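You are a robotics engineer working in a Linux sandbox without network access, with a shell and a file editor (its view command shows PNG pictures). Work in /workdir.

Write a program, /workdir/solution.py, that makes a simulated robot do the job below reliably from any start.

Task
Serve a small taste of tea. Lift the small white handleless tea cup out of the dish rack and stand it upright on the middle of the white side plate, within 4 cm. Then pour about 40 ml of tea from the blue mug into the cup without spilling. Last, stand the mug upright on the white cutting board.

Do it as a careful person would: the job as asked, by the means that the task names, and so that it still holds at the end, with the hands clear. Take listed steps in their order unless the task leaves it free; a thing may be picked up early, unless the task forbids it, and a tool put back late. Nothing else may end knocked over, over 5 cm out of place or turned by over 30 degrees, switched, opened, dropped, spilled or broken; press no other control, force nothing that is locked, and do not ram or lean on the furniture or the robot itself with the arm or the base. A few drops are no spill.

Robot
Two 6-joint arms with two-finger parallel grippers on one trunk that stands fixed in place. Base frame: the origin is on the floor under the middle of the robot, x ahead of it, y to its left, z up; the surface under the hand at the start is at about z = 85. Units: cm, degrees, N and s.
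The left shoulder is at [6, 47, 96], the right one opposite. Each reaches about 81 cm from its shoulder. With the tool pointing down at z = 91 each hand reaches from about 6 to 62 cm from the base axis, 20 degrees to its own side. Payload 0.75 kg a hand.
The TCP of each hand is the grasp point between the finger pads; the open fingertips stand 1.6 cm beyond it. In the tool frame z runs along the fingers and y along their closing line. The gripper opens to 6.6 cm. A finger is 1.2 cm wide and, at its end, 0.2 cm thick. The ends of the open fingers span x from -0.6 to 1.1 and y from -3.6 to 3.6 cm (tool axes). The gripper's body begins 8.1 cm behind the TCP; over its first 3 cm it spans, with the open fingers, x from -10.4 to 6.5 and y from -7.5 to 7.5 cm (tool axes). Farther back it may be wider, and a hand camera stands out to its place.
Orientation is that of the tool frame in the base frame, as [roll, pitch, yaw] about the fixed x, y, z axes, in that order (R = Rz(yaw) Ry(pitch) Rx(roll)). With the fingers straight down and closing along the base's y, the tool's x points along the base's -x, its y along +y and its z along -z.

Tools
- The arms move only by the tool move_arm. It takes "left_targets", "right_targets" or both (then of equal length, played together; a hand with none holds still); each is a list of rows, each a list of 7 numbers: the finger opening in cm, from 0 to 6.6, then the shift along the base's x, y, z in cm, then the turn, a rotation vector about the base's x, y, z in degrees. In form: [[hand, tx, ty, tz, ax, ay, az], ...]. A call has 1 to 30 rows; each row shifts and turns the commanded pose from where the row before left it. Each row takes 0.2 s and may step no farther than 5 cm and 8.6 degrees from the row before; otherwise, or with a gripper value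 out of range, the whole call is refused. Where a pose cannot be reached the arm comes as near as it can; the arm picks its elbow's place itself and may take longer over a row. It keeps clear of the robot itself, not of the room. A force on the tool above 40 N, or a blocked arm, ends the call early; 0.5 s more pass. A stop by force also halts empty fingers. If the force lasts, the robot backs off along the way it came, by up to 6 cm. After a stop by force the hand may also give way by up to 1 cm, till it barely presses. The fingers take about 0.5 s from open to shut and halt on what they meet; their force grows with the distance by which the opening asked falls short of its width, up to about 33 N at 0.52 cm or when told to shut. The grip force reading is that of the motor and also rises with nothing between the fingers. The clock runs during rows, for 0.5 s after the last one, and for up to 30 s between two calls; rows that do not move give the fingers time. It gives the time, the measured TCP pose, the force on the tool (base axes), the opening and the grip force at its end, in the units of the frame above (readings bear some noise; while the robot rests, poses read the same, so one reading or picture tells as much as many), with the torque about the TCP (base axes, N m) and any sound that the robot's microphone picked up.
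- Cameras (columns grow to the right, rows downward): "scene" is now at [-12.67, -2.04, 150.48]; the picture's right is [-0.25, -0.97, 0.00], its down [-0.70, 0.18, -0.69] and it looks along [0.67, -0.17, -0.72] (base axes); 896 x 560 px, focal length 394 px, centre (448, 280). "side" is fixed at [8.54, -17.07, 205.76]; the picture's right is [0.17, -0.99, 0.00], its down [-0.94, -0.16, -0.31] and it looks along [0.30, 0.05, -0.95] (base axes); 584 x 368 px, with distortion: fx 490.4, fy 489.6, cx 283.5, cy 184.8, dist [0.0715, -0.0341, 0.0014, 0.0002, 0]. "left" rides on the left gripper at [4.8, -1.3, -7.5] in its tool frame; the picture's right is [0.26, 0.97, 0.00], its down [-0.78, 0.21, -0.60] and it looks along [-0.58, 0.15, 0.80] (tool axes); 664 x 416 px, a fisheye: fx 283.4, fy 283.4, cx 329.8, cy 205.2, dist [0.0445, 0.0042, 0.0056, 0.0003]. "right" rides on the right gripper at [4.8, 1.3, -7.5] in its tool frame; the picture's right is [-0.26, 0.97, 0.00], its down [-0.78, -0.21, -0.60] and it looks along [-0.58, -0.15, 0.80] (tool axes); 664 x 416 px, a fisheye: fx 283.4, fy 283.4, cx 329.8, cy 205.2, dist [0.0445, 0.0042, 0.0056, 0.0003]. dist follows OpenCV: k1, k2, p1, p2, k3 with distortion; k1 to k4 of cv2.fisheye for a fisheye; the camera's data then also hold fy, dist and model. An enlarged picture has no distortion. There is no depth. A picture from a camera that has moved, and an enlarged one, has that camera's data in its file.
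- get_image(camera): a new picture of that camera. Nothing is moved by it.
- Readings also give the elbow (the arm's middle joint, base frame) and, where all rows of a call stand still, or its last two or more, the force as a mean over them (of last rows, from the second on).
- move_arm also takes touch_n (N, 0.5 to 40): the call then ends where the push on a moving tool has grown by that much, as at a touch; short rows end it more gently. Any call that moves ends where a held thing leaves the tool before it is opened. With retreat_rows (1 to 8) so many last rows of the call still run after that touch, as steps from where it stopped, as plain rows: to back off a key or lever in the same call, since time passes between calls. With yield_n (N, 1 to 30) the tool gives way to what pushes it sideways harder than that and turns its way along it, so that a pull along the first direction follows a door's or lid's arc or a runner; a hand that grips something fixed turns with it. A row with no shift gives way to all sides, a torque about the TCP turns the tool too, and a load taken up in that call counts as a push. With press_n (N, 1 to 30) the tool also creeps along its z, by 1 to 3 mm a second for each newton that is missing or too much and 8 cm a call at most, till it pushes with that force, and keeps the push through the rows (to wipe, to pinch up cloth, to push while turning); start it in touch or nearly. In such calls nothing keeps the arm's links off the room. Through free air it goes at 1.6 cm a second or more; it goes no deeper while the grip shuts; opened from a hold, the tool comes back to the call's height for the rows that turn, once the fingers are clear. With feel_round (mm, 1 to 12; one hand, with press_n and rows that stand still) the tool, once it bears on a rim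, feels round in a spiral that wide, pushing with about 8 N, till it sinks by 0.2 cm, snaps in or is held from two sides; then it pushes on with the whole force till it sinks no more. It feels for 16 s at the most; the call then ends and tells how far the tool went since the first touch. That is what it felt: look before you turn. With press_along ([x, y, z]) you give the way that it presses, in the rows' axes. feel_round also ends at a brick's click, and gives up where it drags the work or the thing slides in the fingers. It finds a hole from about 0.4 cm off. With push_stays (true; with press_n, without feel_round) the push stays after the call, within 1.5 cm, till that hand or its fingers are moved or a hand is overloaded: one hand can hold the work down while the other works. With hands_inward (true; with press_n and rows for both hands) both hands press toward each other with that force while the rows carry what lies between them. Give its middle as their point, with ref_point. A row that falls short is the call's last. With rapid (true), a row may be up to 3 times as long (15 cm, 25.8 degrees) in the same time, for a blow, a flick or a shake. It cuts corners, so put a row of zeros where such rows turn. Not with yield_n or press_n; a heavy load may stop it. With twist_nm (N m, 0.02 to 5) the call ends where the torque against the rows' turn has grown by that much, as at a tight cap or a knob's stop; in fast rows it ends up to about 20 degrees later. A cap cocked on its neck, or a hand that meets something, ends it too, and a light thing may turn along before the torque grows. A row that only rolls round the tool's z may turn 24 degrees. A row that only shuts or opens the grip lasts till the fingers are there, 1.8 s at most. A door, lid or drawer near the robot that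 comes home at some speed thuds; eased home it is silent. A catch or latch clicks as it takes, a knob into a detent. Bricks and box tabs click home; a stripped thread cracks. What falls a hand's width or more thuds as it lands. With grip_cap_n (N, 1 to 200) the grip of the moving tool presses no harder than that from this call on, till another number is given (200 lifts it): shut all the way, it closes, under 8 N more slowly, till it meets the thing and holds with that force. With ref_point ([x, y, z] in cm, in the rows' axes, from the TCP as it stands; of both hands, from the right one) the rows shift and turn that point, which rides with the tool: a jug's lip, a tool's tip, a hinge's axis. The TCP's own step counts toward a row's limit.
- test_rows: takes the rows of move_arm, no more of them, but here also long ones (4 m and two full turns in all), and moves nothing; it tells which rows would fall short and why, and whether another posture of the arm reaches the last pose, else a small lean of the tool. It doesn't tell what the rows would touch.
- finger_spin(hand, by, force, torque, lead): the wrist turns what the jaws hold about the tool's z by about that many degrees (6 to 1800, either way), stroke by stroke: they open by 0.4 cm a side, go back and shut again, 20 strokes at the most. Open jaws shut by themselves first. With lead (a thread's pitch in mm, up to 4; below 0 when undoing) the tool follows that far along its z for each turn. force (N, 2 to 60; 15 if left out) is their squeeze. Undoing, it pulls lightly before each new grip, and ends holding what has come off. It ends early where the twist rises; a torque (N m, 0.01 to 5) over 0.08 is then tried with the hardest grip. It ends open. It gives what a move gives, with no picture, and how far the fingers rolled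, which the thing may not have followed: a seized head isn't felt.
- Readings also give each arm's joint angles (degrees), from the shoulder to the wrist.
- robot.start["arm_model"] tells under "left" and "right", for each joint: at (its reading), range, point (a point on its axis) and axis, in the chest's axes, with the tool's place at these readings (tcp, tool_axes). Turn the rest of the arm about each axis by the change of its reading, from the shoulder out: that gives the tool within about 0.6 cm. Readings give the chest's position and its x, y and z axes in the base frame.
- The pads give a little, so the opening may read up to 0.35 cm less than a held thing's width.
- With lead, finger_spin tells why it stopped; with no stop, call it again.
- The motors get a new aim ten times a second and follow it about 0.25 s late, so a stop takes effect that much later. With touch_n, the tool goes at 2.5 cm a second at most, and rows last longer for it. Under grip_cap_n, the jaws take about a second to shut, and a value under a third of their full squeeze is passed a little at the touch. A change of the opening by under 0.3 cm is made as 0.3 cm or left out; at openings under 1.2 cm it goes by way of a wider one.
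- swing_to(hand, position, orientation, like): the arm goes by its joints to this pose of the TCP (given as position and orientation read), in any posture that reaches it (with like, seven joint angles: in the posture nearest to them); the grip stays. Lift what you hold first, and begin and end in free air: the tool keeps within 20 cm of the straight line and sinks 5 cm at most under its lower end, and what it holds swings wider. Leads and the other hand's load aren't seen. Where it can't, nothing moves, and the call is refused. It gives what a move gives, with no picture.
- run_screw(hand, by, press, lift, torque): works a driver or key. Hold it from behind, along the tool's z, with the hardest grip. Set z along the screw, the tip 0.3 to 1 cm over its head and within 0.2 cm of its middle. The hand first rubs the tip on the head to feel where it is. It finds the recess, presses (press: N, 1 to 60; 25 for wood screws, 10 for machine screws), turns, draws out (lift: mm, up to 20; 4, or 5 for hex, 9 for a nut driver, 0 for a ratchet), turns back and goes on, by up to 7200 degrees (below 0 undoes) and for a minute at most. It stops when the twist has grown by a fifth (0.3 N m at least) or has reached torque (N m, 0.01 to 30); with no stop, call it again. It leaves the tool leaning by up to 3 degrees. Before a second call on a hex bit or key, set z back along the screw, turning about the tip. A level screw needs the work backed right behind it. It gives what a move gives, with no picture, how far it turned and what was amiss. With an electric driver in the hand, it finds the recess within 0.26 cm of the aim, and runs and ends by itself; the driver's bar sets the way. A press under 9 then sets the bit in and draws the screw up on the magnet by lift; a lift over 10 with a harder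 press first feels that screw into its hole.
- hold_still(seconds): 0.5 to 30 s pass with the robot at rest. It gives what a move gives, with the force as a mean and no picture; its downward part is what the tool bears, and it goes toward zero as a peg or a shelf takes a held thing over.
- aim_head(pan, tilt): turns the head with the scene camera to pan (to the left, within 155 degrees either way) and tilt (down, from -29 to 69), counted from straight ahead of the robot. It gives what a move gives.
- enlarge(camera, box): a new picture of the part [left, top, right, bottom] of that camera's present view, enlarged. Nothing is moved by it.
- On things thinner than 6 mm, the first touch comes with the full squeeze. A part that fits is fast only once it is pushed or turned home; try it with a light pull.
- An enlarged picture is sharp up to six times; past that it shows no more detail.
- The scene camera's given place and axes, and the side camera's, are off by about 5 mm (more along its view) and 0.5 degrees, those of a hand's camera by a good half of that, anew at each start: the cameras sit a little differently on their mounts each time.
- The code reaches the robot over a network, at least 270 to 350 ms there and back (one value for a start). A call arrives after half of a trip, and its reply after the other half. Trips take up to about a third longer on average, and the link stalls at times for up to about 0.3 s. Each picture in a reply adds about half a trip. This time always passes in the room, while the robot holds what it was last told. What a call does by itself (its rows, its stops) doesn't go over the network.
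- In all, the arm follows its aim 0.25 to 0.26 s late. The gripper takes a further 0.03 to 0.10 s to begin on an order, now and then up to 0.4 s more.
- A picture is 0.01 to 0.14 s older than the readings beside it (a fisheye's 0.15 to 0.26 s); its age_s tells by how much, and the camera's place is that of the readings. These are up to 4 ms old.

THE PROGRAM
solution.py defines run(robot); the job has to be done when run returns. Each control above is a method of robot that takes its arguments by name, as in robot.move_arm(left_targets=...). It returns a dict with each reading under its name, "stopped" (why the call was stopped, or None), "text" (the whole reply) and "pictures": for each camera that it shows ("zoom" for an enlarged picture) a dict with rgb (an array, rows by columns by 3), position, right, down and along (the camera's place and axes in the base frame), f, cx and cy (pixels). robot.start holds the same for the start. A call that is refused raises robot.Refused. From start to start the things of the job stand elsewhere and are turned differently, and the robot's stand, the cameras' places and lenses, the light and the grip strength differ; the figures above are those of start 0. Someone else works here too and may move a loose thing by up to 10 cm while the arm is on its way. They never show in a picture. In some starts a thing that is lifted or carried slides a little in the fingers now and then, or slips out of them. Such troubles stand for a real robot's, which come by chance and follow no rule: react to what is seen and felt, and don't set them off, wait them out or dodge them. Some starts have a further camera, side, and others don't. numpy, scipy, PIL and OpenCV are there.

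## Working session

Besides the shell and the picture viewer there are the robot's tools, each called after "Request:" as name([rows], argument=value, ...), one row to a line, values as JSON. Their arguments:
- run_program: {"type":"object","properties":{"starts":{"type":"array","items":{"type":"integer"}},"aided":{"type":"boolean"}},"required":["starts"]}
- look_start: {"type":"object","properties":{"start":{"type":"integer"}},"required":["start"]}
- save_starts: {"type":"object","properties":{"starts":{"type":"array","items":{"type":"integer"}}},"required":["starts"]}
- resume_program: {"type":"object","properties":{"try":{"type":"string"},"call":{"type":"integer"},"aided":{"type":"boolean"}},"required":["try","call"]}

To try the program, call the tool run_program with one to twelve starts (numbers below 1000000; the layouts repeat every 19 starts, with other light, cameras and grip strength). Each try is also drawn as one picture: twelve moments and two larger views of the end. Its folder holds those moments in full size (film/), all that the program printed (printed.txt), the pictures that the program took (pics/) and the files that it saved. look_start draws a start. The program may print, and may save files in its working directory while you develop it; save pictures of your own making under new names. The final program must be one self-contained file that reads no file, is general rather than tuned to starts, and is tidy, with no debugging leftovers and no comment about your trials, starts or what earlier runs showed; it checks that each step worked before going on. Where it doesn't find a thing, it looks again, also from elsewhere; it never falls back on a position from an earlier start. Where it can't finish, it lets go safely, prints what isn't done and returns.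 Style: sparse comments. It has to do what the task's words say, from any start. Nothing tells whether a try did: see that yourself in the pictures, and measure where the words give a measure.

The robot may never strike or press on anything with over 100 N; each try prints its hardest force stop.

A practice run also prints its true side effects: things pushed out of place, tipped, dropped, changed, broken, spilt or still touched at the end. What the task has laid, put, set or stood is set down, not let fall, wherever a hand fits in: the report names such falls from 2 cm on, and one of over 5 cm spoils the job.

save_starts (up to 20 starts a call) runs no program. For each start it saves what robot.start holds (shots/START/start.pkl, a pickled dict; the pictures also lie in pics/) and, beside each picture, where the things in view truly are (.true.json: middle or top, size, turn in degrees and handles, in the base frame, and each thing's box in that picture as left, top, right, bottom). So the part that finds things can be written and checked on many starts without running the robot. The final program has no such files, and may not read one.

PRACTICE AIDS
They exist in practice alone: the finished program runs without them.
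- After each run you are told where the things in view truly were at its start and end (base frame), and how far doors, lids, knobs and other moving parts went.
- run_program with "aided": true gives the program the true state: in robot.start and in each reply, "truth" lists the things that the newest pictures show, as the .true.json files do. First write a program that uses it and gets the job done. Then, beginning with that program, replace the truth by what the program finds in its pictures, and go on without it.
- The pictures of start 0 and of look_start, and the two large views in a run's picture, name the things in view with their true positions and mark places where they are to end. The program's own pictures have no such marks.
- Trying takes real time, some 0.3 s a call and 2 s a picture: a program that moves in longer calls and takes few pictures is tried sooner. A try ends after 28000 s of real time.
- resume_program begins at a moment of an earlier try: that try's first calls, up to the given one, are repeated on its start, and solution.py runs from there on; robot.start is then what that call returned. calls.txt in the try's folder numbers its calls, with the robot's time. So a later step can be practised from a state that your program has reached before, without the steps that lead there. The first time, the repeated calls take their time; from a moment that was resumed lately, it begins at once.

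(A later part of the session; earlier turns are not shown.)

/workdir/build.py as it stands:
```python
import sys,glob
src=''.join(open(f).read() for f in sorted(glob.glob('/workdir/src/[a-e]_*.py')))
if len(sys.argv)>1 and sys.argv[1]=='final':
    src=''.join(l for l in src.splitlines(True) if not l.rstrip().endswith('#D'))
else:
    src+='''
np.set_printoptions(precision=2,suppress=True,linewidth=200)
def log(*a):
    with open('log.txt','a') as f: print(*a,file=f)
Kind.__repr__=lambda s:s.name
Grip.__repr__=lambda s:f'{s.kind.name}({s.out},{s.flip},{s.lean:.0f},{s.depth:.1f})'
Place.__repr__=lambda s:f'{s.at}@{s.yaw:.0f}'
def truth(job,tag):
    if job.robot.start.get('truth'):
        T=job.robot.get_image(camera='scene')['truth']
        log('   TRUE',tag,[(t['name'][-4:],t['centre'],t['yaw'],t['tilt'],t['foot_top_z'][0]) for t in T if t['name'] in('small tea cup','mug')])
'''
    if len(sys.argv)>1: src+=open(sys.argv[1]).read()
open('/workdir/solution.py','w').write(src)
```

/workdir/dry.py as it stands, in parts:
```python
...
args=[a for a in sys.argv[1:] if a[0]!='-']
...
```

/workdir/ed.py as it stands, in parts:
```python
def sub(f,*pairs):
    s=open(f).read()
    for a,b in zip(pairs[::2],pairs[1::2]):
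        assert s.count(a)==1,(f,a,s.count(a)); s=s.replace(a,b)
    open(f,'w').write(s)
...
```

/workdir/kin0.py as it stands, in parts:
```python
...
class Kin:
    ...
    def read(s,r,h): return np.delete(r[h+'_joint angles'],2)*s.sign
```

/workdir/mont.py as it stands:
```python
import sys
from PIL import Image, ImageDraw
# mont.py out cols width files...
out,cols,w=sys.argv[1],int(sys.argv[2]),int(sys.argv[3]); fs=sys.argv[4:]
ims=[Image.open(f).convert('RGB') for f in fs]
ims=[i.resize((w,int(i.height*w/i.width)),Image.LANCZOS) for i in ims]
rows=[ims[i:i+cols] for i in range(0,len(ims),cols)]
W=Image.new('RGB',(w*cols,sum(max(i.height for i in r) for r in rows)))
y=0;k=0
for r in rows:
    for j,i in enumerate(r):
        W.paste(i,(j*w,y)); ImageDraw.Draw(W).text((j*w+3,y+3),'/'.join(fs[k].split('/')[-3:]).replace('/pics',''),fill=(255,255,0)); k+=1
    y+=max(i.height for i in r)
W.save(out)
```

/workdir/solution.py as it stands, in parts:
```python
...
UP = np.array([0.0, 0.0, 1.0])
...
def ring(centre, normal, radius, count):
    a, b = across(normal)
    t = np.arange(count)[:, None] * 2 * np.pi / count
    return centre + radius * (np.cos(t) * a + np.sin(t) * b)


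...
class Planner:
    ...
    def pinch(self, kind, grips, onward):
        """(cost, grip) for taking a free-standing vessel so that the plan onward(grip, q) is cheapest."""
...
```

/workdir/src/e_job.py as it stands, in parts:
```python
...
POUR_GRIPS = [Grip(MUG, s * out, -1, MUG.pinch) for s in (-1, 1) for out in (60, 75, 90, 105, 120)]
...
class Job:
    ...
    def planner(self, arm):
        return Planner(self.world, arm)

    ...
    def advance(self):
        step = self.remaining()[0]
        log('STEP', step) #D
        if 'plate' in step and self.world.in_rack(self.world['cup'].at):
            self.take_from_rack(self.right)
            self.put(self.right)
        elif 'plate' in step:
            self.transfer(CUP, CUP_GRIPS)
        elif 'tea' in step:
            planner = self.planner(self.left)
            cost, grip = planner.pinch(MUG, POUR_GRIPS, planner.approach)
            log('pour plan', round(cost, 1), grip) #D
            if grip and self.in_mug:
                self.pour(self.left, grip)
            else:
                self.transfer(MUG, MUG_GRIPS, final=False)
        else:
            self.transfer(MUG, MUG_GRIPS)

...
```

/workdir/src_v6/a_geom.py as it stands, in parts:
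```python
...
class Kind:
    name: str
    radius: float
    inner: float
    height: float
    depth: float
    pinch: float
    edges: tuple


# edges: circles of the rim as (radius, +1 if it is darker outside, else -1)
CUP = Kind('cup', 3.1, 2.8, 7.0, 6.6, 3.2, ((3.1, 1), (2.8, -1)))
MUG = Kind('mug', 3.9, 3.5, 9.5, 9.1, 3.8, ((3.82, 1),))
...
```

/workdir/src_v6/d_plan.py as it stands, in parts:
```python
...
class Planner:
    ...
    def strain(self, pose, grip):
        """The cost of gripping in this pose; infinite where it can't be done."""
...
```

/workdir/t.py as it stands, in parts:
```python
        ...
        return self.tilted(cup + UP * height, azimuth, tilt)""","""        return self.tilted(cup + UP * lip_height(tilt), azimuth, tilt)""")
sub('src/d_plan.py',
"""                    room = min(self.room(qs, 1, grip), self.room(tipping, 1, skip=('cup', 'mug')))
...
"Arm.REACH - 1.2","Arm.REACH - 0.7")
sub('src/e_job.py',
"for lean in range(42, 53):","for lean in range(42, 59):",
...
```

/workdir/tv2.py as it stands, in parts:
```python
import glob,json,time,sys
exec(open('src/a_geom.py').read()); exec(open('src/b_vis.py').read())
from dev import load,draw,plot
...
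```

```bash
cd /workdir && python3 - <<'E'
from ed import *
sub('src/a_geom.py',
"""    depth: float
    pinch: float
    edges: tuple


# edges: circles of the rim as (radius, +1 if it is darker outside, else -1)
""",
"""    depth: float
    pinch: float  # how far below the rim an upright hand grips the wall
    edges: tuple  # circles of the rim as (radius, +1 if it is darker outside, else -1)


""")
sub('src/e_job.py',
"""            cost, grip = planner.pinch(MUG, POUR_GRIPS, planner.approach)
            log('pour plan', round(cost, 1), grip) #D
""",
"""            _, grip = planner.pinch(MUG, POUR_GRIPS, planner.approach)
            log('pour plan', round(_, 1), grip) #D
""")
E
python3 build.py final; awk 'length>120{print FILENAME":"FNR": "length": "$0}' solution.py; python3 -m pyflakes solution.py 2>&1 | head; grep -n "log(\|truth\|#D" solution.py | grep -v "np.log"; grep -n "#" solution.py | grep -v -- "----"; wc solution.py
```

```text
solution.py:634: 123:     points = np.vstack([ring(-UP * drop, UP, kind.radius - 0.6, 10) for drop in (0.6, kind.height / 2, kind.height - 0.6)])
solution.py:742: 122:                     cost = self.strain(pose, grip) + max(0, 3.5 - room) ** 2 / 2 + abs(at[0] - xs[1]) / 5 + abs(at[1]) / 6
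python3.13: No module named pyflakes
37:    pinch: float  # how far below the rim an upright hand grips the wall
38:    edges: tuple  # circles of the rim as (radius, +1 if it is darker outside, else -1)
385:    # Shoulder to wrist; near full stretch the joints' friction reads as a large force.
401:        self.offset = np.zeros(3)  # this arm's frame minus the head camera's
402:        self.leaning = np.zeros(6)  # which way each joint last moved against its friction
584:        slant = min(self.lean / 42, 1)  # slanted pads lie on a chord of the wall
785:                if tipping and np.abs(np.diff(tipping, axis=0)).max() < 12:  # clear of the wrist's dead point
832:        self.lag = 0.0  # degrees of tilt that a dose needs beyond the model's
938:        if grip.lean:  # the camera has no view of the rim
993:        if -2.2 < miss[2] < -1.1:  # astride the wall, but a finger rests on something beside it
1034:        # The cup's foot swings forward in this grip, so back off from its neighbours while lifting.
1052:        if kind is CUP:  # the pouring hand needs room in front of the rack
1106:        # Estimates of the mug's rim minus the cup's, each with its weights
 1246  7326 58044 solution.py
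```

```bash
cd /workdir && python3 - <<'E'
from ed import *
sub('src/d_plan.py',
"""    points = np.vstack([ring(-UP * drop, UP, kind.radius - 0.6, 10) for drop in (0.6, kind.height / 2, kind.height - 0.6)])
""",
"""    drops = np.linspace(0.6, kind.height - 0.6, 3)
    points = np.vstack([ring(-UP * drop, UP, kind.radius - 0.6, 10) for drop in drops])
""",
"""                    cost = self.strain(pose, grip) + max(0, 3.5 - room) ** 2 / 2 + abs(at[0] - xs[1]) / 5 + abs(at[1]) / 6
                    options.append((self.DETOUR + cost, place))
""",
"""                    cost = max(0, 3.5 - room) ** 2 / 2 + abs(at[0] - xs[1]) / 5 + abs(at[1]) / 6
                    options.append((self.DETOUR + self.strain(pose, grip) + cost, place))
""")
E
python3 build.py final; python3 - <<'E'
import ast,re
s=open('/workdir/solution.py').read(); t=ast.parse(s)
names=set()
for n in ast.walk(t):
    if isinstance(n,(ast.FunctionDef,ast.ClassDef)): names.add(n.name)
    if isinstance(n,ast.Name) and isinstance(n.ctx,ast.Store): names.add(n.id)
    if isinstance(n,ast.Attribute) and isinstance(n.ctx,ast.Store): names.add(n.attr)
    if isinstance(n,ast.alias): names.add(n.asname or n.name)
print([n for n in names if len(re.findall(r'\b'+n+r'\b',s))<2])
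for f in ast.walk(t):
    if isinstance(f,ast.FunctionDef):
        st={n.id for n in ast.walk(f) if isinstance(n,ast.Name) and isinstance(n.ctx,ast.Store)}|{a.arg for a in f.args.args}
        ld={n.id for n in ast.walk(f) if isinstance(n,ast.Name) and isinstance(n.ctx,ast.Load)}
        if st-ld-{'_','self'}: print(f.name,st-ld)
E
python3 build.py; timeout 550 python3 dry.py -j8 2>&1 | tail -22 | cut -c1-170
```

```text
[]
0 r:cup(132,1,L42)->35,9@20 r:mug(-148,-1)->29,-6@-156 l:mug(-90,-1)->29,-5@172 r:mug(170,-1)->38,-40@120 rows 482 room (-2.4, 'clasp', 'take', 1) 5s 
1 r:cup(132,1,L42)->38,15@30 r:mug(82,-1)->30,-1@-168 l:mug(-60,-1)->30,-1@172 r:mug(60,1)->37,-31@150 rows 475 room (-2.4, 'clasp', 'take', 1) 6s 
2 r:cup(132,1,L42)->37,11@20 r:mug(148,-1)->29,-4@-169 l:mug(-75,-1)->29,-3@171 r:mug(-60,1)->40,-46@120 rows 483 room (-2.4, 'clasp', 'take', 1) 7s 
3 r:cup(132,1,L42)->36,11@20 r:mug(60,1)->29,-5@10 l:mug(105,-1)->29,-5@-8 r:mug(148,1)->41,-44@-60 rows 480 room (-2.4, 'clasp', 'take', 1) 6s 
4 r:cup(132,1,L42)->29,9@-15 l:cup(180,-1)->35,24@10 l:mug(-120,-1)->30,0@-48 r:mug(-148,1)->41,-37@-90 rows 435 room (-2.4, 'clasp', 'take', 2) 7s 
5 r:cup(132,1,L42)->29,6@0 l:cup(60,1)->35,20@20 l:mug(120,-1)->30,-1@62 r:mug(-104,-1)->38,-40@0 rows 467 room (-2.4, 'clasp', 'take', 2) 7s 
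6 r:cup(132,1,L42)->36,15@30 r:mug(-82,1)->30,-2@-138 l:mug(-60,-1)->30,-1@173 r:mug(60,1)->41,-43@120 rows 474 room (-2.4, 'clasp', 'take', 1) 7s 
7 r:cup(132,1,L42)->30,0@15 l:cup(90,1)->38,17@40 r:mug(148,1)->30,0@42 l:mug(75,-1)->30,1@134 r:mug(126,-1)->41,-34@90 rows 518 room (-2.4, 'clasp', 'take', 2) 18s 
8 r:cup(132,1,L42)->30,1@15 l:cup(90,1)->34,23@40 l:mug(-120,-1)->30,0@-48 r:mug(-104,1)->47,-39@-90 rows 471 room (-2.4, 'clasp', 'take', 2) 11s 
9 r:cup(132,1,L42)->38,15@30 r:mug(-60,1)->30,-0@-138 l:mug(-60,-1)->29,3@-44 r:mug(-126,1)->39,-41@-90 rows 423 room (-2.4, 'clasp', 'take', 1) 7s 
10 r:cup(132,1,L42)->37,14@30 r:mug(126,1)->30,-2@12 l:mug(105,-1)->30,-3@29 r:mug(-60,-1)->42,-41@-30 rows 469 room (-2.4, 'clasp', 'take', 1) 7s 
11 r:cup(132,1,L42)->29,12@0 l:cup(180,-1)->38,24@20 l:mug(-60,-1)->29,3@-43 r:mug(-60,-1)->35,-33@-90 rows 465 room (-2.4, 'clasp', 'take', 2) 7s 
12 r:cup(132,1,L42)->39,11@20 r:mug(-60,-1)->29,-3@10 l:mug(105,-1)->29,-3@-9 r:mug(-60,-1)->36,-38@-60 rows 473 room (-2.4, 'clasp', 'take', 1) 6s 
13 r:cup(132,1,L42)->29,3@15 l:cup(90,1)->39,19@40 r:mug(126,-1)->30,-1@-166 l:mug(-60,-1)->30,3@-46 r:mug(-60,-1)->38,-35@-90 rows 507 room (-2.4, 'clasp', 'take', 2) 14
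14 r:cup(132,1,L42)->30,1@15 l:cup(60,1)->38,19@40 r:mug(82,-1)->30,1@-168 l:mug(-60,-1)->29,4@-45 r:mug(-60,-1)->41,-46@-120 rows 505 room (-2.4, 'clasp', 'take', 2) 18s
15 r:cup(132,1,L51)->30,1@-45 l:cup(150,1)->37,22@-20 r:mug(60,1)->30,1@-169 l:mug(-60,-1)->30,4@-44 r:mug(-82,1)->40,-36@-90 rows 545 room (-2.4, 'clasp', 'take', 2) 16s
16 r:cup(132,1,L42)->36,11@20 r:mug(-60,1)->29,-5@-170 l:mug(-75,-1)->29,-3@171 r:mug(-170,-1)->37,-34@120 rows 464 room (-2.4, 'clasp', 'take', 1) 6s 
17 r:cup(132,1,L42)->30,0@15 l:cup(180,-1)->40,25@40 r:mug(126,1)->30,0@42 l:mug(120,-1)->30,1@94 r:mug(104,1)->40,-37@60 rows 512 room (-2.4, 'clasp', 'take', 2) 20s 
18 r:cup(132,1,L42)->38,13@30 r:mug(148,1)->30,-2@12 l:mug(105,-1)->30,-3@31 r:mug(-60,-1)->44,-40@-30 rows 467 room (-2.4, 'clasp', 'take', 1) 7s 
```

Request:
run_program(starts=[1000,1001,1002,1003,1004,1005,1006,1007,1008,1009], aided=false)

```text
start 1000: the program ran to its end; ended at 339 s after 203 calls; force stops 0; side effects: none; picture: runs/037_start1000/film.png
truly, at the start (base frame, cm): small tea cup middle [58.0, -2.8, 93.2], turned -90.0 degrees; side plate top [40.4, 10.7, 85.6], turned -89.0 degrees; mug middle [36.5, -7.6, 89.7], turned 73.0 degrees; board top [36.0, -38.7, 86.1], turned 101.0 degrees; beaded rice bowl middle [62.1, -11.3, 123.6], turned -60.0 degrees; dish rack middle [63.0, 0.7, 106.0], turned -90.0 degrees; side plate middle [40.4, 10.7, 86.0], turned -89.0 degrees; plastic board middle [36.0, -38.7, 85.5], turned 101.0 degrees; beaded rice bowl middle [60.3, -12.8, 92.8], turned -90.0 degrees; cream soup bowl middle [60.2, 6.5, 97.8], turned -90.0 degrees
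truly, at the end (base frame, cm): small tea cup middle [39.4, 10.2, 89.1], turned -32.0 degrees; side plate top [40.4, 10.7, 85.6], turned -89.0 degrees; mug middle [37.5, -39.5, 90.8], turned -59.0 degrees; board top [36.0, -38.7, 86.1], turned 101.0 degrees; plastic board middle [36.0, -38.7, 85.5], turned 101.0 degrees; scrubbing brush middle [63.0, -52.7, 89.2], turned -90.0 degrees
truly, parts that move: rice cooker heat dial turns from 210 (shut) to 0 (open) degrees: 210 at the start, 210 to 210 on the way, 210 at the end
Done: about 38 ml in the cup.

start 1001: the program ran to its end; ended at 360 s after 240 calls; force stops 0; side effects: none; picture: runs/037_start1001/film.png
truly, at the start (base frame, cm): small tea cup middle [58.0, -2.8, 93.2], turned -90.0 degrees; side plate top [38.9, 18.8, 85.6], turned -81.0 degrees; mug middle [36.0, -6.5, 89.7], turned 142.0 degrees; board top [38.4, -33.8, 86.1], turned 175.0 degrees; beaded rice bowl middle [62.1, -11.3, 123.6], turned -60.0 degrees; plastic board middle [38.4, -33.8, 85.5], turned 175.0 degrees; dish rack middle [63.0, 0.7, 106.0], turned -90.0 degrees; beaded rice bowl middle [60.3, -12.8, 92.8], turned -90.0 degrees; side plate middle [38.9, 18.8, 86.0], turned -81.0 degrees; cream soup bowl middle [60.2, 6.5, 97.8], turned -90.0 degrees
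truly, at the end (base frame, cm): small tea cup middle [38.3, 19.0, 89.1], turned -52.0 degrees; side plate top [38.9, 18.8, 85.6], turned -81.0 degrees; mug middle [38.3, -35.6, 90.8], turned -84.0 degrees; board top [38.4, -33.8, 86.1], turned 175.0 degrees; plastic board middle [38.4, -33.8, 85.5], turned 175.0 degrees; side plate middle [38.9, 18.8, 86.0], turned -81.0 degrees; scrubbing brush middle [63.0, -52.7, 89.2], turned -90.0 degrees
truly, parts that move: rice cooker heat dial turns from 210 (shut) to 0 (open) degrees: 210 at the start, 210 to 210 on the way, 210 at the end; left store cupboard door turns from 0 (shut) to 108 (open) degrees: 0 at the start, 0 to 0 on the way, 0 at the end
Done: about 44 ml in the cup.

start 1002: the program ran to its end; ended at 624 s after 378 calls; force stops 0; side effects: none; picture: runs/037_start1002/film.png
truly, at the start (base frame, cm): small tea cup middle [58.0, -7.8, 93.2], turned -90.0 degrees; side plate top [37.2, 18.1, 85.6], turned -109.0 degrees; mug middle [31.5, -18.2, 89.7], turned 151.0 degrees; board top [40.7, -46.9, 86.1], turned -40.0 degrees; beaded rice bowl middle [62.1, -16.3, 123.6], turned -60.0 degrees; plastic board middle [40.7, -46.9, 85.5], turned -40.0 degrees; beaded rice bowl middle [60.3, -17.8, 92.8], turned -90.0 degrees; dish rack middle [63.0, -4.2, 106.0], turned -90.0 degrees; side plate middle [37.2, 18.1, 86.0], turned -109.0 degrees
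truly, at the end (base frame, cm): small tea cup middle [36.6, 18.6, 89.1], turned -36.0 degrees; side plate top [37.2, 18.1, 85.6], turned -109.0 degrees; mug middle [39.9, -48.0, 90.8], turned -114.0 degrees; board top [40.7, -46.9, 86.1], turned -40.0 degrees; plastic board middle [40.7, -46.9, 85.5], turned -40.0 degrees; side plate middle [37.2, 18.1, 86.0], turned -109.0 degrees
truly, parts that move: rice cooker heat dial turns from 210 (shut) to 0 (open) degrees: 210 at the start, 210 to 210 on the way, 210 at the end; left store cupboard door turns from 0 (shut) to 108 (open) degrees: 0 at the start, 0 to 0 on the way, 0 at the end
Setback: the cup is not where it was
Setback: the mug has slid in the fingers
Done: about 40 ml in the cup.

start 1003: the program ran to its end; ended at 423 s after 254 calls; force stops 0; side effects: none; picture: runs/037_start1003/film.png
truly, at the start (base frame, cm): small tea cup middle [58.0, 2.2, 93.2], turned -90.0 degrees; side plate top [36.7, 22.1, 85.6], turned 9.0 degrees; mug middle [39.5, -6.3, 89.7], turned 179.0 degrees; board top [39.8, -36.2, 86.1], turned 37.0 degrees; side plate middle [36.7, 22.1, 86.0], turned 9.0 degrees; beaded rice bowl middle [62.1, -6.3, 123.6], turned -60.0 degrees; dish rack middle [63.0, 5.7, 106.0], turned -90.0 degrees; cream soup bowl middle [60.2, 11.5, 97.8], turned -90.0 degrees; cream soup bowl middle [60.2, 11.4, 96.4], turned -90.0 degrees; cream soup bowl middle [60.2, 11.5, 95.1], turned -90.0 degrees; cream soup bowl middle [60.3, 11.5, 93.7], turned -90.0 degrees; cream soup bowl middle [60.3, 11.5, 92.4], turned -90.0 degrees; beaded rice bowl middle [60.3, -7.8, 92.8], turned -90.0 degrees; plastic board middle [39.8, -36.2, 85.5], turned 37.0 degrees
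truly, at the end (base frame, cm): small tea cup middle [36.5, 22.4, 89.1], turned -51.0 degrees; side plate top [36.7, 22.1, 85.6], turned 9.0 degrees; mug middle [40.2, -39.0, 90.8], turned -90.0 degrees; board top [39.8, -36.2, 86.1], turned 37.0 degrees; plastic board middle [39.8, -36.2, 85.5], turned 37.0 degrees; side plate middle [36.7, 22.1, 86.0], turned 9.0 degrees; scrubbing brush middle [63.0, -47.7, 89.2], turned -90.0 degrees
truly, parts that move: rice cooker heat dial turns from 210 (shut) to 0 (open) degrees: 210 at the start, 210 to 210 on the way, 210 at the end; left store cupboard door turns from 0 (shut) to 108 (open) degrees: 0 at the start, 0 to 0 on the way, 0 at the end
Setback: the cup is not where it was
Done: about 39 ml in the cup.

start 1004: the program ran to its end; ended at 352 s after 209 calls; force stops 0; side effects: none; picture: runs/037_start1004/film.png
truly, at the start (base frame, cm): small tea cup middle [58.0, -2.8, 93.2], turned -90.0 degrees; side plate top [36.2, 11.1, 85.6], turned -3.0 degrees; mug middle [33.0, -6.9, 89.7], turned 178.0 degrees; board top [37.4, -34.0, 86.1], turned -4.0 degrees; beaded rice bowl middle [62.1, -11.3, 123.6], turned -60.0 degrees; plastic board middle [37.4, -34.0, 85.5], turned -4.0 degrees; dish rack middle [63.0, 0.7, 106.0], turned -90.0 degrees; side plate middle [36.2, 11.1, 86.0], turned -3.0 degrees; beaded rice bowl middle [60.3, -12.8, 92.8], turned -90.0 degrees; cream soup bowl middle [60.2, 6.5, 97.8], turned -90.0 degrees; cream soup bowl middle [60.2, 6.4, 96.4], turned -90.0 degrees
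truly, at the end (base frame, cm): small tea cup middle [35.5, 10.8, 89.1], turned -59.0 degrees; side plate top [36.2, 11.1, 85.6], turned -3.0 degrees; mug middle [34.8, -33.0, 90.8], turned 131.0 degrees; board top [37.4, -34.0, 86.1], turned -4.0 degrees; plastic board middle [37.4, -34.0, 85.5], turned -4.0 degrees; scrubbing brush middle [63.0, -52.7, 89.2], turned -90.0 degrees
truly, parts that move: rice cooker heat dial turns from 210 (shut) to 0 (open) degrees: 210 at the start, 210 to 210 on the way, 210 at the end
Done: about 44 ml in the cup.

start 1005: the program ran to its end; ended at 408 s after 247 calls; force stops 0; side effects: none; picture: runs/037_start1005/film.png
truly, at the start (base frame, cm): small tea cup middle [58.0, -2.8, 93.2], turned -90.0 degrees; side plate top [39.0, 25.2, 85.6], turned 172.0 degrees; mug middle [39.5, -11.8, 89.7], turned 60.0 degrees; board top [40.1, -36.5, 86.1], turned -18.0 degrees; beaded rice bowl middle [62.1, -11.3, 123.6], turned -60.0 degrees; plastic board middle [40.1, -36.5, 85.5], turned -18.0 degrees; side plate middle [39.0, 25.2, 86.0], turned 172.0 degrees; beaded rice bowl middle [60.3, -12.8, 92.8], turned -90.0 degrees; dish rack middle [63.0, 0.8, 106.0], turned -90.0 degrees; cream soup bowl middle [60.2, 6.5, 97.8], turned -90.0 degrees
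truly, at the end (base frame, cm): small tea cup middle [38.2, 26.0, 89.1], turned -38.0 degrees; side plate top [39.0, 25.2, 85.6], turned 172.0 degrees; mug middle [40.8, -35.4, 90.8], turned 81.0 degrees; board top [40.1, -36.5, 86.1], turned -18.0 degrees; plastic board middle [40.1, -36.5, 85.5], turned -18.0 degrees; side plate middle [39.0, 25.2, 86.0], turned 172.0 degrees; scrubbing brush middle [63.0, -52.7, 89.2], turned -90.0 degrees
truly, parts that move: rice cooker heat dial turns from 210 (shut) to 0 (open) degrees: 210 at the start, 210 to 210 on the way, 210 at the end; left store cupboard door turns from 0 (shut) to 108 (open) degrees: 0 at the start, 0 to 0 on the way, 0 at the end
Done: about 38 ml in the cup.

start 1006: the program ran to its end; ended at 421 s after 254 calls; force stops 0; side effects: none; picture: runs/037_start1006/film.png
truly, at the start (base frame, cm): small tea cup middle [58.0, -2.8, 93.2], turned -90.0 degrees; side plate top [38.0, 14.0, 85.6], turned -168.0 degrees; mug middle [41.7, -6.7, 89.7], turned 56.0 degrees; board top [43.5, -39.4, 86.1], turned 76.0 degrees; beaded rice bowl middle [62.1, -11.3, 123.6], turned -60.0 degrees; plastic board middle [43.5, -39.4, 85.5], turned 76.0 degrees; beaded rice bowl middle [60.3, -12.8, 92.8], turned -90.0 degrees; dish rack middle [63.0, 0.7, 106.0], turned -90.0 degrees
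truly, at the end (base frame, cm): small tea cup middle [38.2, 14.2, 89.1], turned -26.0 degrees; side plate top [38.0, 14.0, 85.6], turned -168.0 degrees; mug middle [45.8, -40.1, 90.8], turned 3.0 degrees; board top [43.5, -39.4, 86.1], turned 76.0 degrees; plastic board middle [43.5, -39.4, 85.5], turned 76.0 degrees; scrubbing brush middle [63.0, -52.7, 89.2], turned -90.0 degrees
truly, parts that move: rice cooker heat dial turns from 210 (shut) to 0 (open) degrees: 210 at the start, 210 to 210 on the way, 210 at the end; left store cupboard door turns from 0 (shut) to 108 (open) degrees: 0 at the start, 0 to 0 on the way, 0 at the end
Done: about 38 ml in the cup.

start 1007: the program ran to its end; ended at 322 s after 191 calls; force stops 0; side effects: none; picture: runs/037_start1007/film.png
truly, at the start (base frame, cm): small tea cup middle [58.0, -7.8, 93.2], turned -90.0 degrees; side plate top [35.0, 9.1, 85.6], turned 176.0 degrees; mug middle [32.2, -12.5, 89.7], turned 132.0 degrees; board top [38.1, -39.7, 86.1], turned -94.0 degrees; beaded rice bowl middle [62.1, -16.3, 123.6], turned -60.0 degrees; plastic board middle [38.1, -39.7, 85.5], turned -94.0 degrees; beaded rice bowl middle [60.3, -17.8, 92.8], turned -90.0 degrees; dish rack middle [63.0, -4.3, 106.0], turned -90.0 degrees
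truly, at the end (base frame, cm): small tea cup middle [35.5, 8.8, 89.1], turned -49.0 degrees; side plate top [35.0, 9.1, 85.6], turned 176.0 degrees; mug middle [36.9, -37.5, 90.8], turned 128.0 degrees; plastic board middle [38.1, -39.7, 85.5], turned -94.0 degrees
truly, parts that move: rice cooker heat dial turns from 210 (shut) to 0 (open) degrees: 210 at the start, 210 to 210 on the way, 210 at the end; left store cupboard door turns from 0 (shut) to 108 (open) degrees: 0 at the start, 0 to 0 on the way, 0 at the end
Done: about 41 ml in the cup.

start 1008: the program ran to its end; ended at 310 s after 197 calls; force stops 0; side effects: none; picture: runs/037_start1008/film.png
truly, at the start (base frame, cm): small tea cup middle [58.0, -2.8, 93.2], turned -90.0 degrees; side plate top [37.9, 15.4, 85.6], turned 179.0 degrees; mug middle [38.6, -3.5, 89.7], turned 166.0 degrees; board top [37.0, -31.0, 86.1], turned -90.0 degrees; side plate middle [37.9, 15.4, 86.0], turned 179.0 degrees; beaded rice bowl middle [62.1, -11.3, 123.6], turned -60.0 degrees; plastic board middle [37.0, -31.0, 85.5], turned -90.0 degrees; dish rack middle [63.0, 0.8, 106.0], turned -90.0 degrees; cream soup bowl middle [60.2, 6.5, 97.8], turned -90.0 degrees; cream soup bowl middle [60.2, 6.4, 96.4], turned -90.0 degrees; cream soup bowl middle [60.2, 6.5, 95.1], turned -90.0 degrees; cream soup bowl middle [60.3, 6.5, 93.7], turned -90.0 degrees; cream soup bowl middle [60.3, 6.5, 92.4], turned -90.0 degrees; beaded rice bowl middle [60.3, -12.8, 92.8], turned -90.0 degrees
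truly, at the end (base frame, cm): small tea cup middle [37.1, 13.5, 89.1], turned -63.0 degrees; side plate top [37.9, 15.4, 85.6], turned 179.0 degrees; mug middle [36.6, -32.1, 90.8], turned -86.0 degrees; board top [37.0, -31.0, 86.1], turned -90.0 degrees; plastic board middle [37.0, -31.0, 85.5], turned -90.0 degrees; scrubbing brush middle [63.0, -52.7, 89.2], turned -90.0 degrees
truly, parts that move: rice cooker heat dial turns from 210 (shut) to 0 (open) degrees: 210 at the start, 210 to 210 on the way, 210 at the end; left store cupboard door turns from 0 (shut) to 108 (open) degrees: 0 at the start, 0 to 0 on the way, 0 at the end
Done: about 38 ml in the cup.

start 1009: the program ran to its end; ended at 457 s after 281 calls; force stops 0; side effects: none; picture: runs/037_start1009/film.png
truly, at the start (base frame, cm): small tea cup middle [58.0, -7.8, 93.2], turned -90.0 degrees; side plate top [37.8, 11.8, 85.6], turned 86.0 degrees; mug middle [40.0, -22.4, 89.7], turned 88.0 degrees; board top [40.5, -45.6, 86.1], turned 4.0 degrees; beaded rice bowl middle [62.1, -16.3, 123.6], turned -60.0 degrees; plastic board middle [40.5, -45.6, 85.5], turned 4.0 degrees; beaded rice bowl middle [60.3, -17.8, 92.8], turned -90.0 degrees; dish rack middle [63.0, -4.2, 106.0], turned -90.0 degrees
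truly, at the end (base frame, cm): small tea cup middle [38.1, 13.1, 89.1], turned -23.0 degrees; side plate top [38.4, 12.5, 85.6], turned 87.0 degrees; mug middle [39.8, -45.6, 90.8], turned 120.0 degrees; board top [40.5, -45.6, 86.1], turned 4.0 degrees; plastic board middle [40.5, -45.6, 85.5], turned 4.0 degrees
truly, parts that move: rice cooker heat dial turns from 210 (shut) to 0 (open) degrees: 210 at the start, 210 to 210 on the way, 210 at the end; left store cupboard door turns from 0 (shut) to 108 (open) degrees: 0 at the start, 0 to 0 on the way, 0 at the end
Setback: the mug has slid in the fingers
Done: about 43 ml in the cup.
```

```bash
cd /workdir && grep -h "DOSE" runs/037_*/log.txt; grep -v "sunk\|examine\|rack 0\|board [01]" runs/037_start1009/log.txt | cut -c1-170 | sed -n 1,200p | grep -n "plate\|STEP\|SETB\|carry\|held\|transfer\|pour plan\|touched" | cut -c1-150
```

```text
DOSE tea 60.4 wanted 24.8 peak 80.4 tilt 62.2 poured 28.1 total 28.1 lag -0.7
DOSE tea 32.3 wanted 10.7 peak 82.0 tilt 62.3 poured 8.9 total 36.9 lag -0.5
DOSE tea 60.4 wanted 24.8 peak 80.4 tilt 58.1 poured 16.0 total 16.0 lag 1.9
DOSE tea 44.4 wanted 21.6 peak 84.7 tilt 57.9 poured 27.6 total 43.6 lag 0.1
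DOSE tea 70.8 wanted 24.8 peak 78.4 tilt 59.2 poured 25.9 total 25.9 lag -0.2
DOSE tea 44.9 wanted 12.7 peak 80.2 tilt 58.8 poured 10.3 total 36.2 lag 0.1
DOSE tea 36.2 wanted 6.0 peak 80.5 tilt 59.9 poured 4.4 total 39.9 lag 0.3
DOSE tea 69.7 wanted 24.8 peak 78.6 tilt 59.9 poured 31.0 total 31.0 lag -1.3
DOSE tea 38.6 wanted 8.1 peak 79.2 tilt 59.5 poured 8.9 total 39.9 lag -1.8
DOSE tea 73.1 wanted 24.8 peak 78.0 tilt 62.1 poured 24.4 total 24.4 lag 0.1
DOSE tea 48.7 wanted 14.1 peak 80.1 tilt 61.4 poured 11.1 total 35.5 lag 0.5
DOSE tea 37.7 wanted 6.0 peak 80.6 tilt 60.9 poured 8.1 total 43.6 lag -0.4
DOSE tea 70.8 wanted 24.8 peak 78.4 tilt 59.0 poured 23.6 total 23.6 lag 0.2
DOSE tea 47.2 wanted 14.7 peak 80.7 tilt 58.5 poured 10.3 total 34.0 lag 1.0
DOSE tea 36.8 wanted 6.0 peak 81.3 tilt 58.9 poured 5.2 total 39.2 lag 1.0
DOSE tea 75.4 wanted 24.8 peak 77.6 tilt 59.5 poured 16.3 total 16.3 lag 1.7
DOSE tea 59.2 wanted 21.4 peak 81.4 tilt 59.8 poured 21.4 total 37.7 lag 1.4
DOSE tea 72.0 wanted 24.8 peak 78.2 tilt 58.9 poured 22.2 total 22.2 lag 0.5
DOSE tea 49.8 wanted 16.0 peak 80.8 tilt 58.7 poured 19.2 total 41.4 lag -0.5
DOSE tea 59.3 wanted 24.8 peak 80.6 tilt 57.5 poured 18.5 total 18.5 lag 1.4
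DOSE tea 40.8 wanted 19.4 peak 84.5 tilt 57.2 poured 19.2 total 37.7 lag 1.1
DOSE tea 63.9 wanted 24.8 peak 79.7 tilt 60.1 poured 25.9 total 25.9 lag -0.2
DOSE tea 38.0 wanted 12.7 peak 81.7 tilt 60.1 poured 8.9 total 34.7 lag 0.5
DOSE tea 29.2 wanted 6.0 peak 82.5 tilt 60.3 poured 7.4 total 42.1 lag -0.2
3:   plate 1.0 [38.75 11.   87.  ]@0
6:STEP the cup on the middle of the plate
15:carry cup(132,1,23,0.3) 21.6 [30.93 -3.   92.  ]@15
17:   plate 0.95 [39.25 11.5  87.  ]@0
18:   touched [-0.1   0.19  1.99]
21:   plate 1.0 [38.75 11.   87.  ]@0
23:STEP the cup on the middle of the plate
24:transfer [(0.9, cup(120,-1,0,3.2)), (21.6, cup(0,-1,0,3.2))]
32:   held [ 0.17 -0.23  0.4 ] [  0.37  -5.12 -57.07] [0.27, 0.27, 0.28, 0.16] 0.39 depth 2.8
33:carry cup(120,-1,0,2.8) 0.9 [38.75 11.   92.6 ]@20
34:   held [ 0.33 -0.56 -0.42] [  1.02   0.28 -57.29] [0.38, 0.26, 0.19, 0.17] 0.39 depth 3.22
35:   held [ 0.41 -0.52 -0.  ] [  2.68   1.63 -57.21] [0.3, 0.26, 0.22, 0.17] 0.39 depth 3.22
36:   held [ 0.44 -0.7  -0.13] [  0.07   1.07 -57.29] [0.28, 0.25, 0.2, 0.17] 0.39 depth 3.36
38:   plate 0.75 [39.   10.75 87.  ]@0
39:   held [ 0.26 -0.21  0.45] [  4.05  -2.96 -57.08] [0.27, 0.27, 0.24, 0.15] 0.39 depth 2.91
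40:   touched [ 0.03 -0.13 -0.56]
43:   plate 1.0 [39.   10.75 87.  ]@0
45:STEP the tea in the cup
46:pour plan inf None
47:transfer [(inf, None), (22.5, mug(148,-1,0,3.8))]
55:   held [ 0.12 -0.11  0.01] [ -1.51  -0.07 -57.28] [0.56, 0.45, 0.19, 0.13] 0.35 depth 3.79
56:carry mug(148,-1,0,3.8) 22.5 [30.88 -4.   94.5 ]@191
57:   held [ 0.09 -0.1   0.01] [ -1.93   0.12 -57.27] [0.63, 0.57, 0.16, 0.18] 0.35 depth 3.79
58:   held [-0.   -0.05  0.65] [ -3.07   0.32 -57.22] [0.6, 0.57, 0.47, 0.12] 0.35 depth 3.14
59:   held [-0.02 -0.02 -0.02] [ -2.95   1.24 -57.21] [0.45, 0.44, 0.16, 0.12] 0.35 depth 3.16
60:   held [-0.02 -0.01  0.07] [ -4.54   0.97 -57.11] [0.44, 0.43, 0.15, 0.17] 0.35 depth 3.09
61:   held [0.02 0.01 0.4 ] [ -2.54   0.81 -57.24] [0.52, 0.47, 0.36, 0.14] 0.35 depth 2.69
63:   plate 0.99 [39.25 10.75 87.  ]@0
64:   held [ 0.01  0.   -0.02] [ -1.83   1.43 -57.25] [0.57, 0.45, 0.18, 0.12] 0.35 depth 2.72
65:   touched [ 0.1  -0.02  0.34]
68:   plate 1.0 [39.   11.25 87.  ]@0
70:STEP the tea in the cup
71:pour plan 0.2 mug(-60,-1,0,3.8)
79:   held [ 0.33 -0.46  1.14] [ -1.58   1.15 -57.27] [0.45, 0.4, 0.38, 0.16] 0.35 depth 2.66
80:   held [ 0.79 -0.36  3.27] [-11.1    3.51 -56.1 ] [0.07, 0.5, 0.62, 0.62] 0.39 depth -0.61
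81:SETBACK the mug has slid in the fingers
82:   held [ 0.77 -0.35  0.  ] [-11.1    3.45 -56.11] [0.62, 0.47, 0.47, 0.2] 0.39 depth -0.61
83:carry mug(-60,-1,0,-0.6) 22.4 [30.6 -3.  94.5]@191
84:   held [ 0.73 -0.27  0.04] [-11.21   3.24 -56.1 ] [0.57, 0.46, 0.42, 0.19] 0.39 depth -0.65
86:   plate 0.75 [39.25 11.75 87.  ]@0
87:   held [ 0.75 -0.3  -0.08] [-11.11   3.7  -56.09] [0.65, 0.48, 0.45, 0.22] 0.39 depth -0.57
88:   touched [ 0.03 -0.11  0.3 ]
91:   plate 0.86 [39.25 11.5  87.  ]@0
93:STEP the tea in the cup
94:pour plan 2.7 mug(-60,-1,0,3.8)
102:   held [ 0.37 -0.36  0.  ] [  0.97  -0.65 -57.29] [0.43, 0.47, 0.23, 0.08] 0.43 depth 3.8
103:   held [ 0.46 -0.47 -0.07] [  2.04   0.41 -57.26] [0.47, 0.46, 0.28, 0.14] 0.39 depth 3.86
104:   held [ 0.36 -0.34  0.39] [ -2.45   0.98 -57.24] [0.35, 0.36, 0.2, 0.15] 0.35 depth 3.47
105:   held [ 0.35 -0.3   0.07] [ -2.88   0.18 -57.23] [0.38, 0.41, 0.13, 0.18] 0.35 depth 3.4
107:   plate 0.83 [39.25 12.   87.  ]@0
108:   held [ 0.37 -0.34 -0.1 ] [ -1.58   0.77 -57.27] [0.38, 0.38, 0.21, 0.11] 0.35 depth 3.5
110:   held [ 0.39 -0.37  0.03] [ -1.85   0.68 -57.27] [0.45, 0.42, 0.24, 0.15] 0.35 depth 3.48
115:   held [ 0.39 -0.38 -0.  ] [ -1.9    0.74 -57.26] [0.43, 0.42, 0.24, 0.14] 0.35 depth 3.48
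120:   held [ 0.35 -0.38 -0.04] [ -1.93   0.88 -57.26] [0.44, 0.29, 0.23, 0.12] 0.35 depth 3.51
127:   held [ 0.38 -0.35  0.1 ] [ -2.47   0.26 -57.25] [0.42, 0.42, 0.23, 0.07] 0.35 depth 3.41
134:   held [ 0.39 -0.44 -0.06] [ -2.34   0.58 -57.25] [0.42, 0.34, 0.17, 0.14] 0.35 depth 3.48
141:   held [ 0.46 -0.38  0.79] [ -4.95   2.4  -57.04] [0.38, 0.37, 0.24, 0.17] 0.35 depth 2.69
142:carry mug(-60,-1,0,2.7) 23.0 [31.68 -3.   94.5 ]@-190
143:   held [ 0.31 -0.39  0.26] [ -4.73   1.32 -57.09] [0.46, 0.44, 0.39, 0.16] 0.35 depth 2.43
145:   plate 0.68 [39.75 11.75 87.  ]@0
146:   held [ 0.27 -0.29 -0.03] [ -4.34   1.08 -57.13] [0.47, 0.37, 0.12, 0.12] 0.35 depth 2.46
147:   touched [0.24 0.05 0.2 ]
150:   plate 0.95 [39.75 12.   87.  ]@0
153:STEP the mug on the board
154:transfer [(21.5, mug(-82,1,0,3.8)), (0.9, mug(60,-1,0,3.8))]
162:   held [ 0.11 -0.    0.25] [ -1.21   0.95 -57.28] [0.6, 0.57, 0.39, 0.07] 0.47 depth 3.55
163:carry mug(60,-1,0,3.5) 0.9 [ 41.5 -47.5  95.6]@120
164:   held [ 0.07 -0.02  0.01] [ -1.12   1.34 -57.27] [0.58, 0.47, 0.22, 0.11] 0.47 depth 3.53
165:   held [0.08 0.   0.02] [ -1.41   0.87 -57.28] [0.6, 0.54, 0.3, 0.07] 0.47 depth 3.52
166:   held [-0.05 -0.02  0.  ] [ -1.66   0.92 -57.27] [0.61, 0.46, 0.15, 0.07] 0.47 depth 3.51
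167:   held [ 0.08 -0.03 -0.01] [ -1.3    1.29 -57.27] [0.57, 0.47, 0.1, 0.13] 0.47 depth 3.52
168:   held [ 0.06 -0.08 -0.02] [ -1.09   1.   -57.28] [0.55, 0.53, 0.29, 0.13] 0.47 depth 3.54
169:   held [ 0.09 -0.04  0.02] [ -1.18   0.82 -57.28] [0.58, 0.55, 0.16, 0.12] 0.47 depth 3.51
170:   held [ 0.07 -0.07 -0.04] [ -1.12   1.09 -57.28] [0.54, 0.5, 0.12, 0.1] 0.47 depth 3.55
171:   held [-0.01 -0.15  0.1 ] [ -1.9    0.88 -57.26] [0.47, 0.45, 0.14, 0.09] 0.47 depth 3.45
172:   held [ 0.11 -0.05 -0.3 ] [  4.61   1.29 -57.1 ] [0.4, 0.38, 0.2, 0.08] 0.47 depth 3.75
173:   held [ 0.09 -0.04  0.11] [ -2.34  -0.72 -57.25] [0.37, 0.37, 0.23, 0.08] 0.47 depth 3.64
175:   plate 1.0 [39.5 11.5 87. ]@0
176:   held [ 0.1  -0.06  0.32] [ -6.81   2.16 -56.85] [0.37, 0.27, 0.2, 0.07] 0.47 depth 3.32
177:   touched [ 0.15  0.   -0.58]
180:   plate 1.0 [39.5 11.5 87. ]@0
```

View /workdir/runs/037_start1009/film.png

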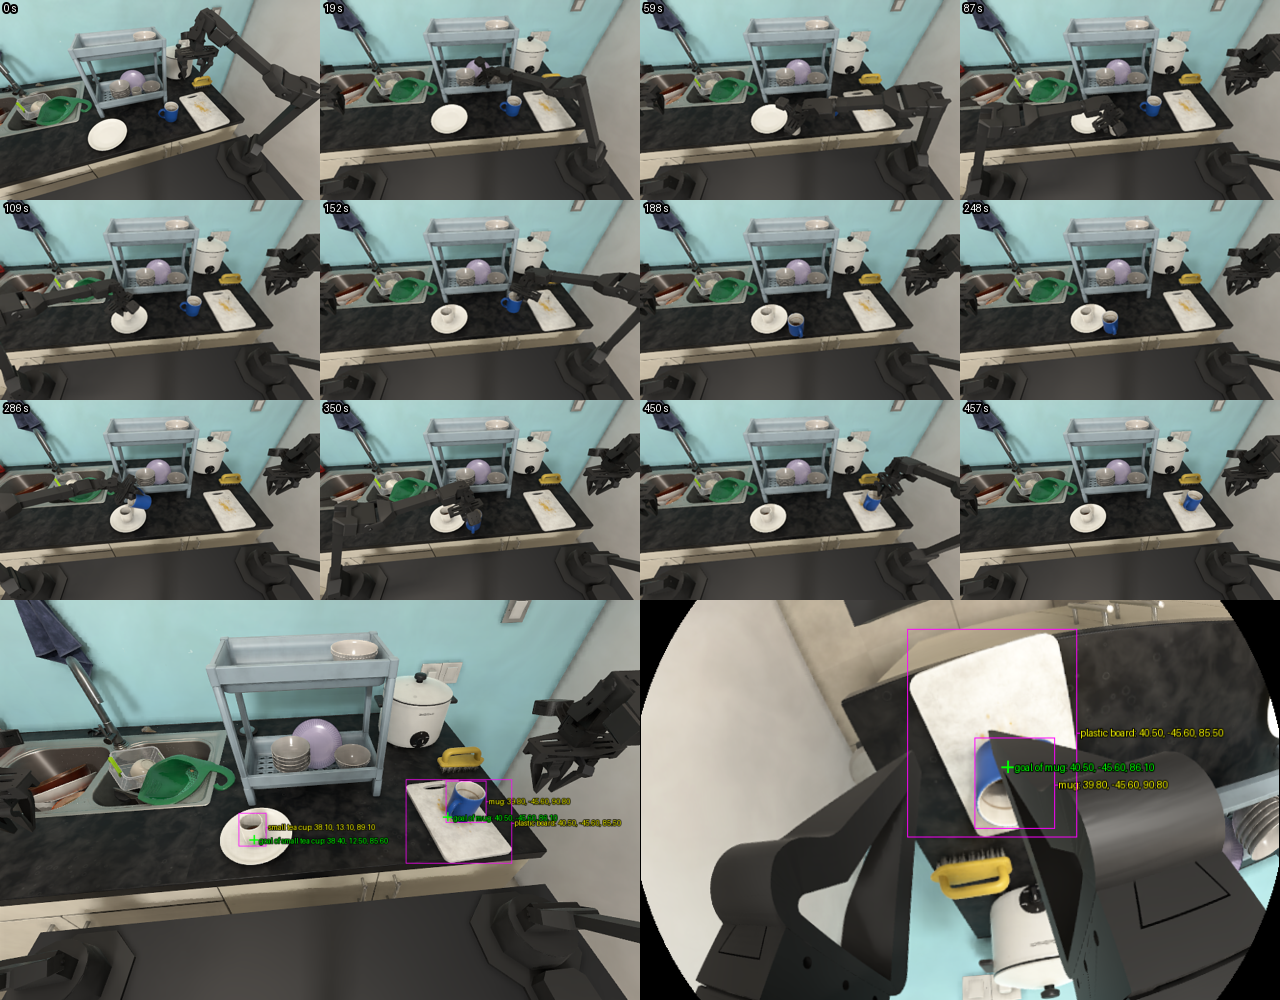

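```bash
cd /workdir && F=""; for s in 1000 1001 1004 1008; do d=runs/037_start$s; F="$F $(ls $d/pics/*zoom.png | tail -1)"; done; G=""; for s in 1000 1001 1004 1008; do d=runs/037_start$s; G="$G $(ls $d/pics/*zoom.png | tail -2 | head -1)"; done; H=""; for s in 1000 1001 1004 1008; do d=runs/037_start$s; H="$H $(ls $d/pics/*zoom.png | tail -6 | head -1)"; done; python3 mont.py /tmp/m.png 4 380 $H $F $G; for s in 1000 1001 1002 1003 1004 1005 1006 1007 1008 1009; do grep "   mug .*True" runs/037_start$s/log.txt | awk '{printf "%s ", $(NF-1)}'; tail -1 runs/037_start$s/printed.txt; done
```

```text
61.6 60.4 60.4 24.6 Done: about 38 ml in the cup.
62.7 62.7 62.7 60.4 17.7 Done: about 44 ml in the cup.
70.8 70.8 70.8 72.0 70.8 70.8 36.2 32.7 31.6 Done: about 40 ml in the cup.
70.8 70.8 70.8 72.0 69.7 33.9 Done: about 39 ml in the cup.
74.3 74.3 73.1 30.4 Done: about 44 ml in the cup.
70.8 70.8 72.0 70.8 32.7 Done: about 38 ml in the cup.
75.4 75.4 37.3 Done: about 38 ml in the cup.
73.1 72.0 72.0 31.6 Done: about 41 ml in the cup.
61.6 61.6 59.3 20.0 Done: about 38 ml in the cup.
62.7 63.9 23.5 Done: about 43 ml in the cup.
```

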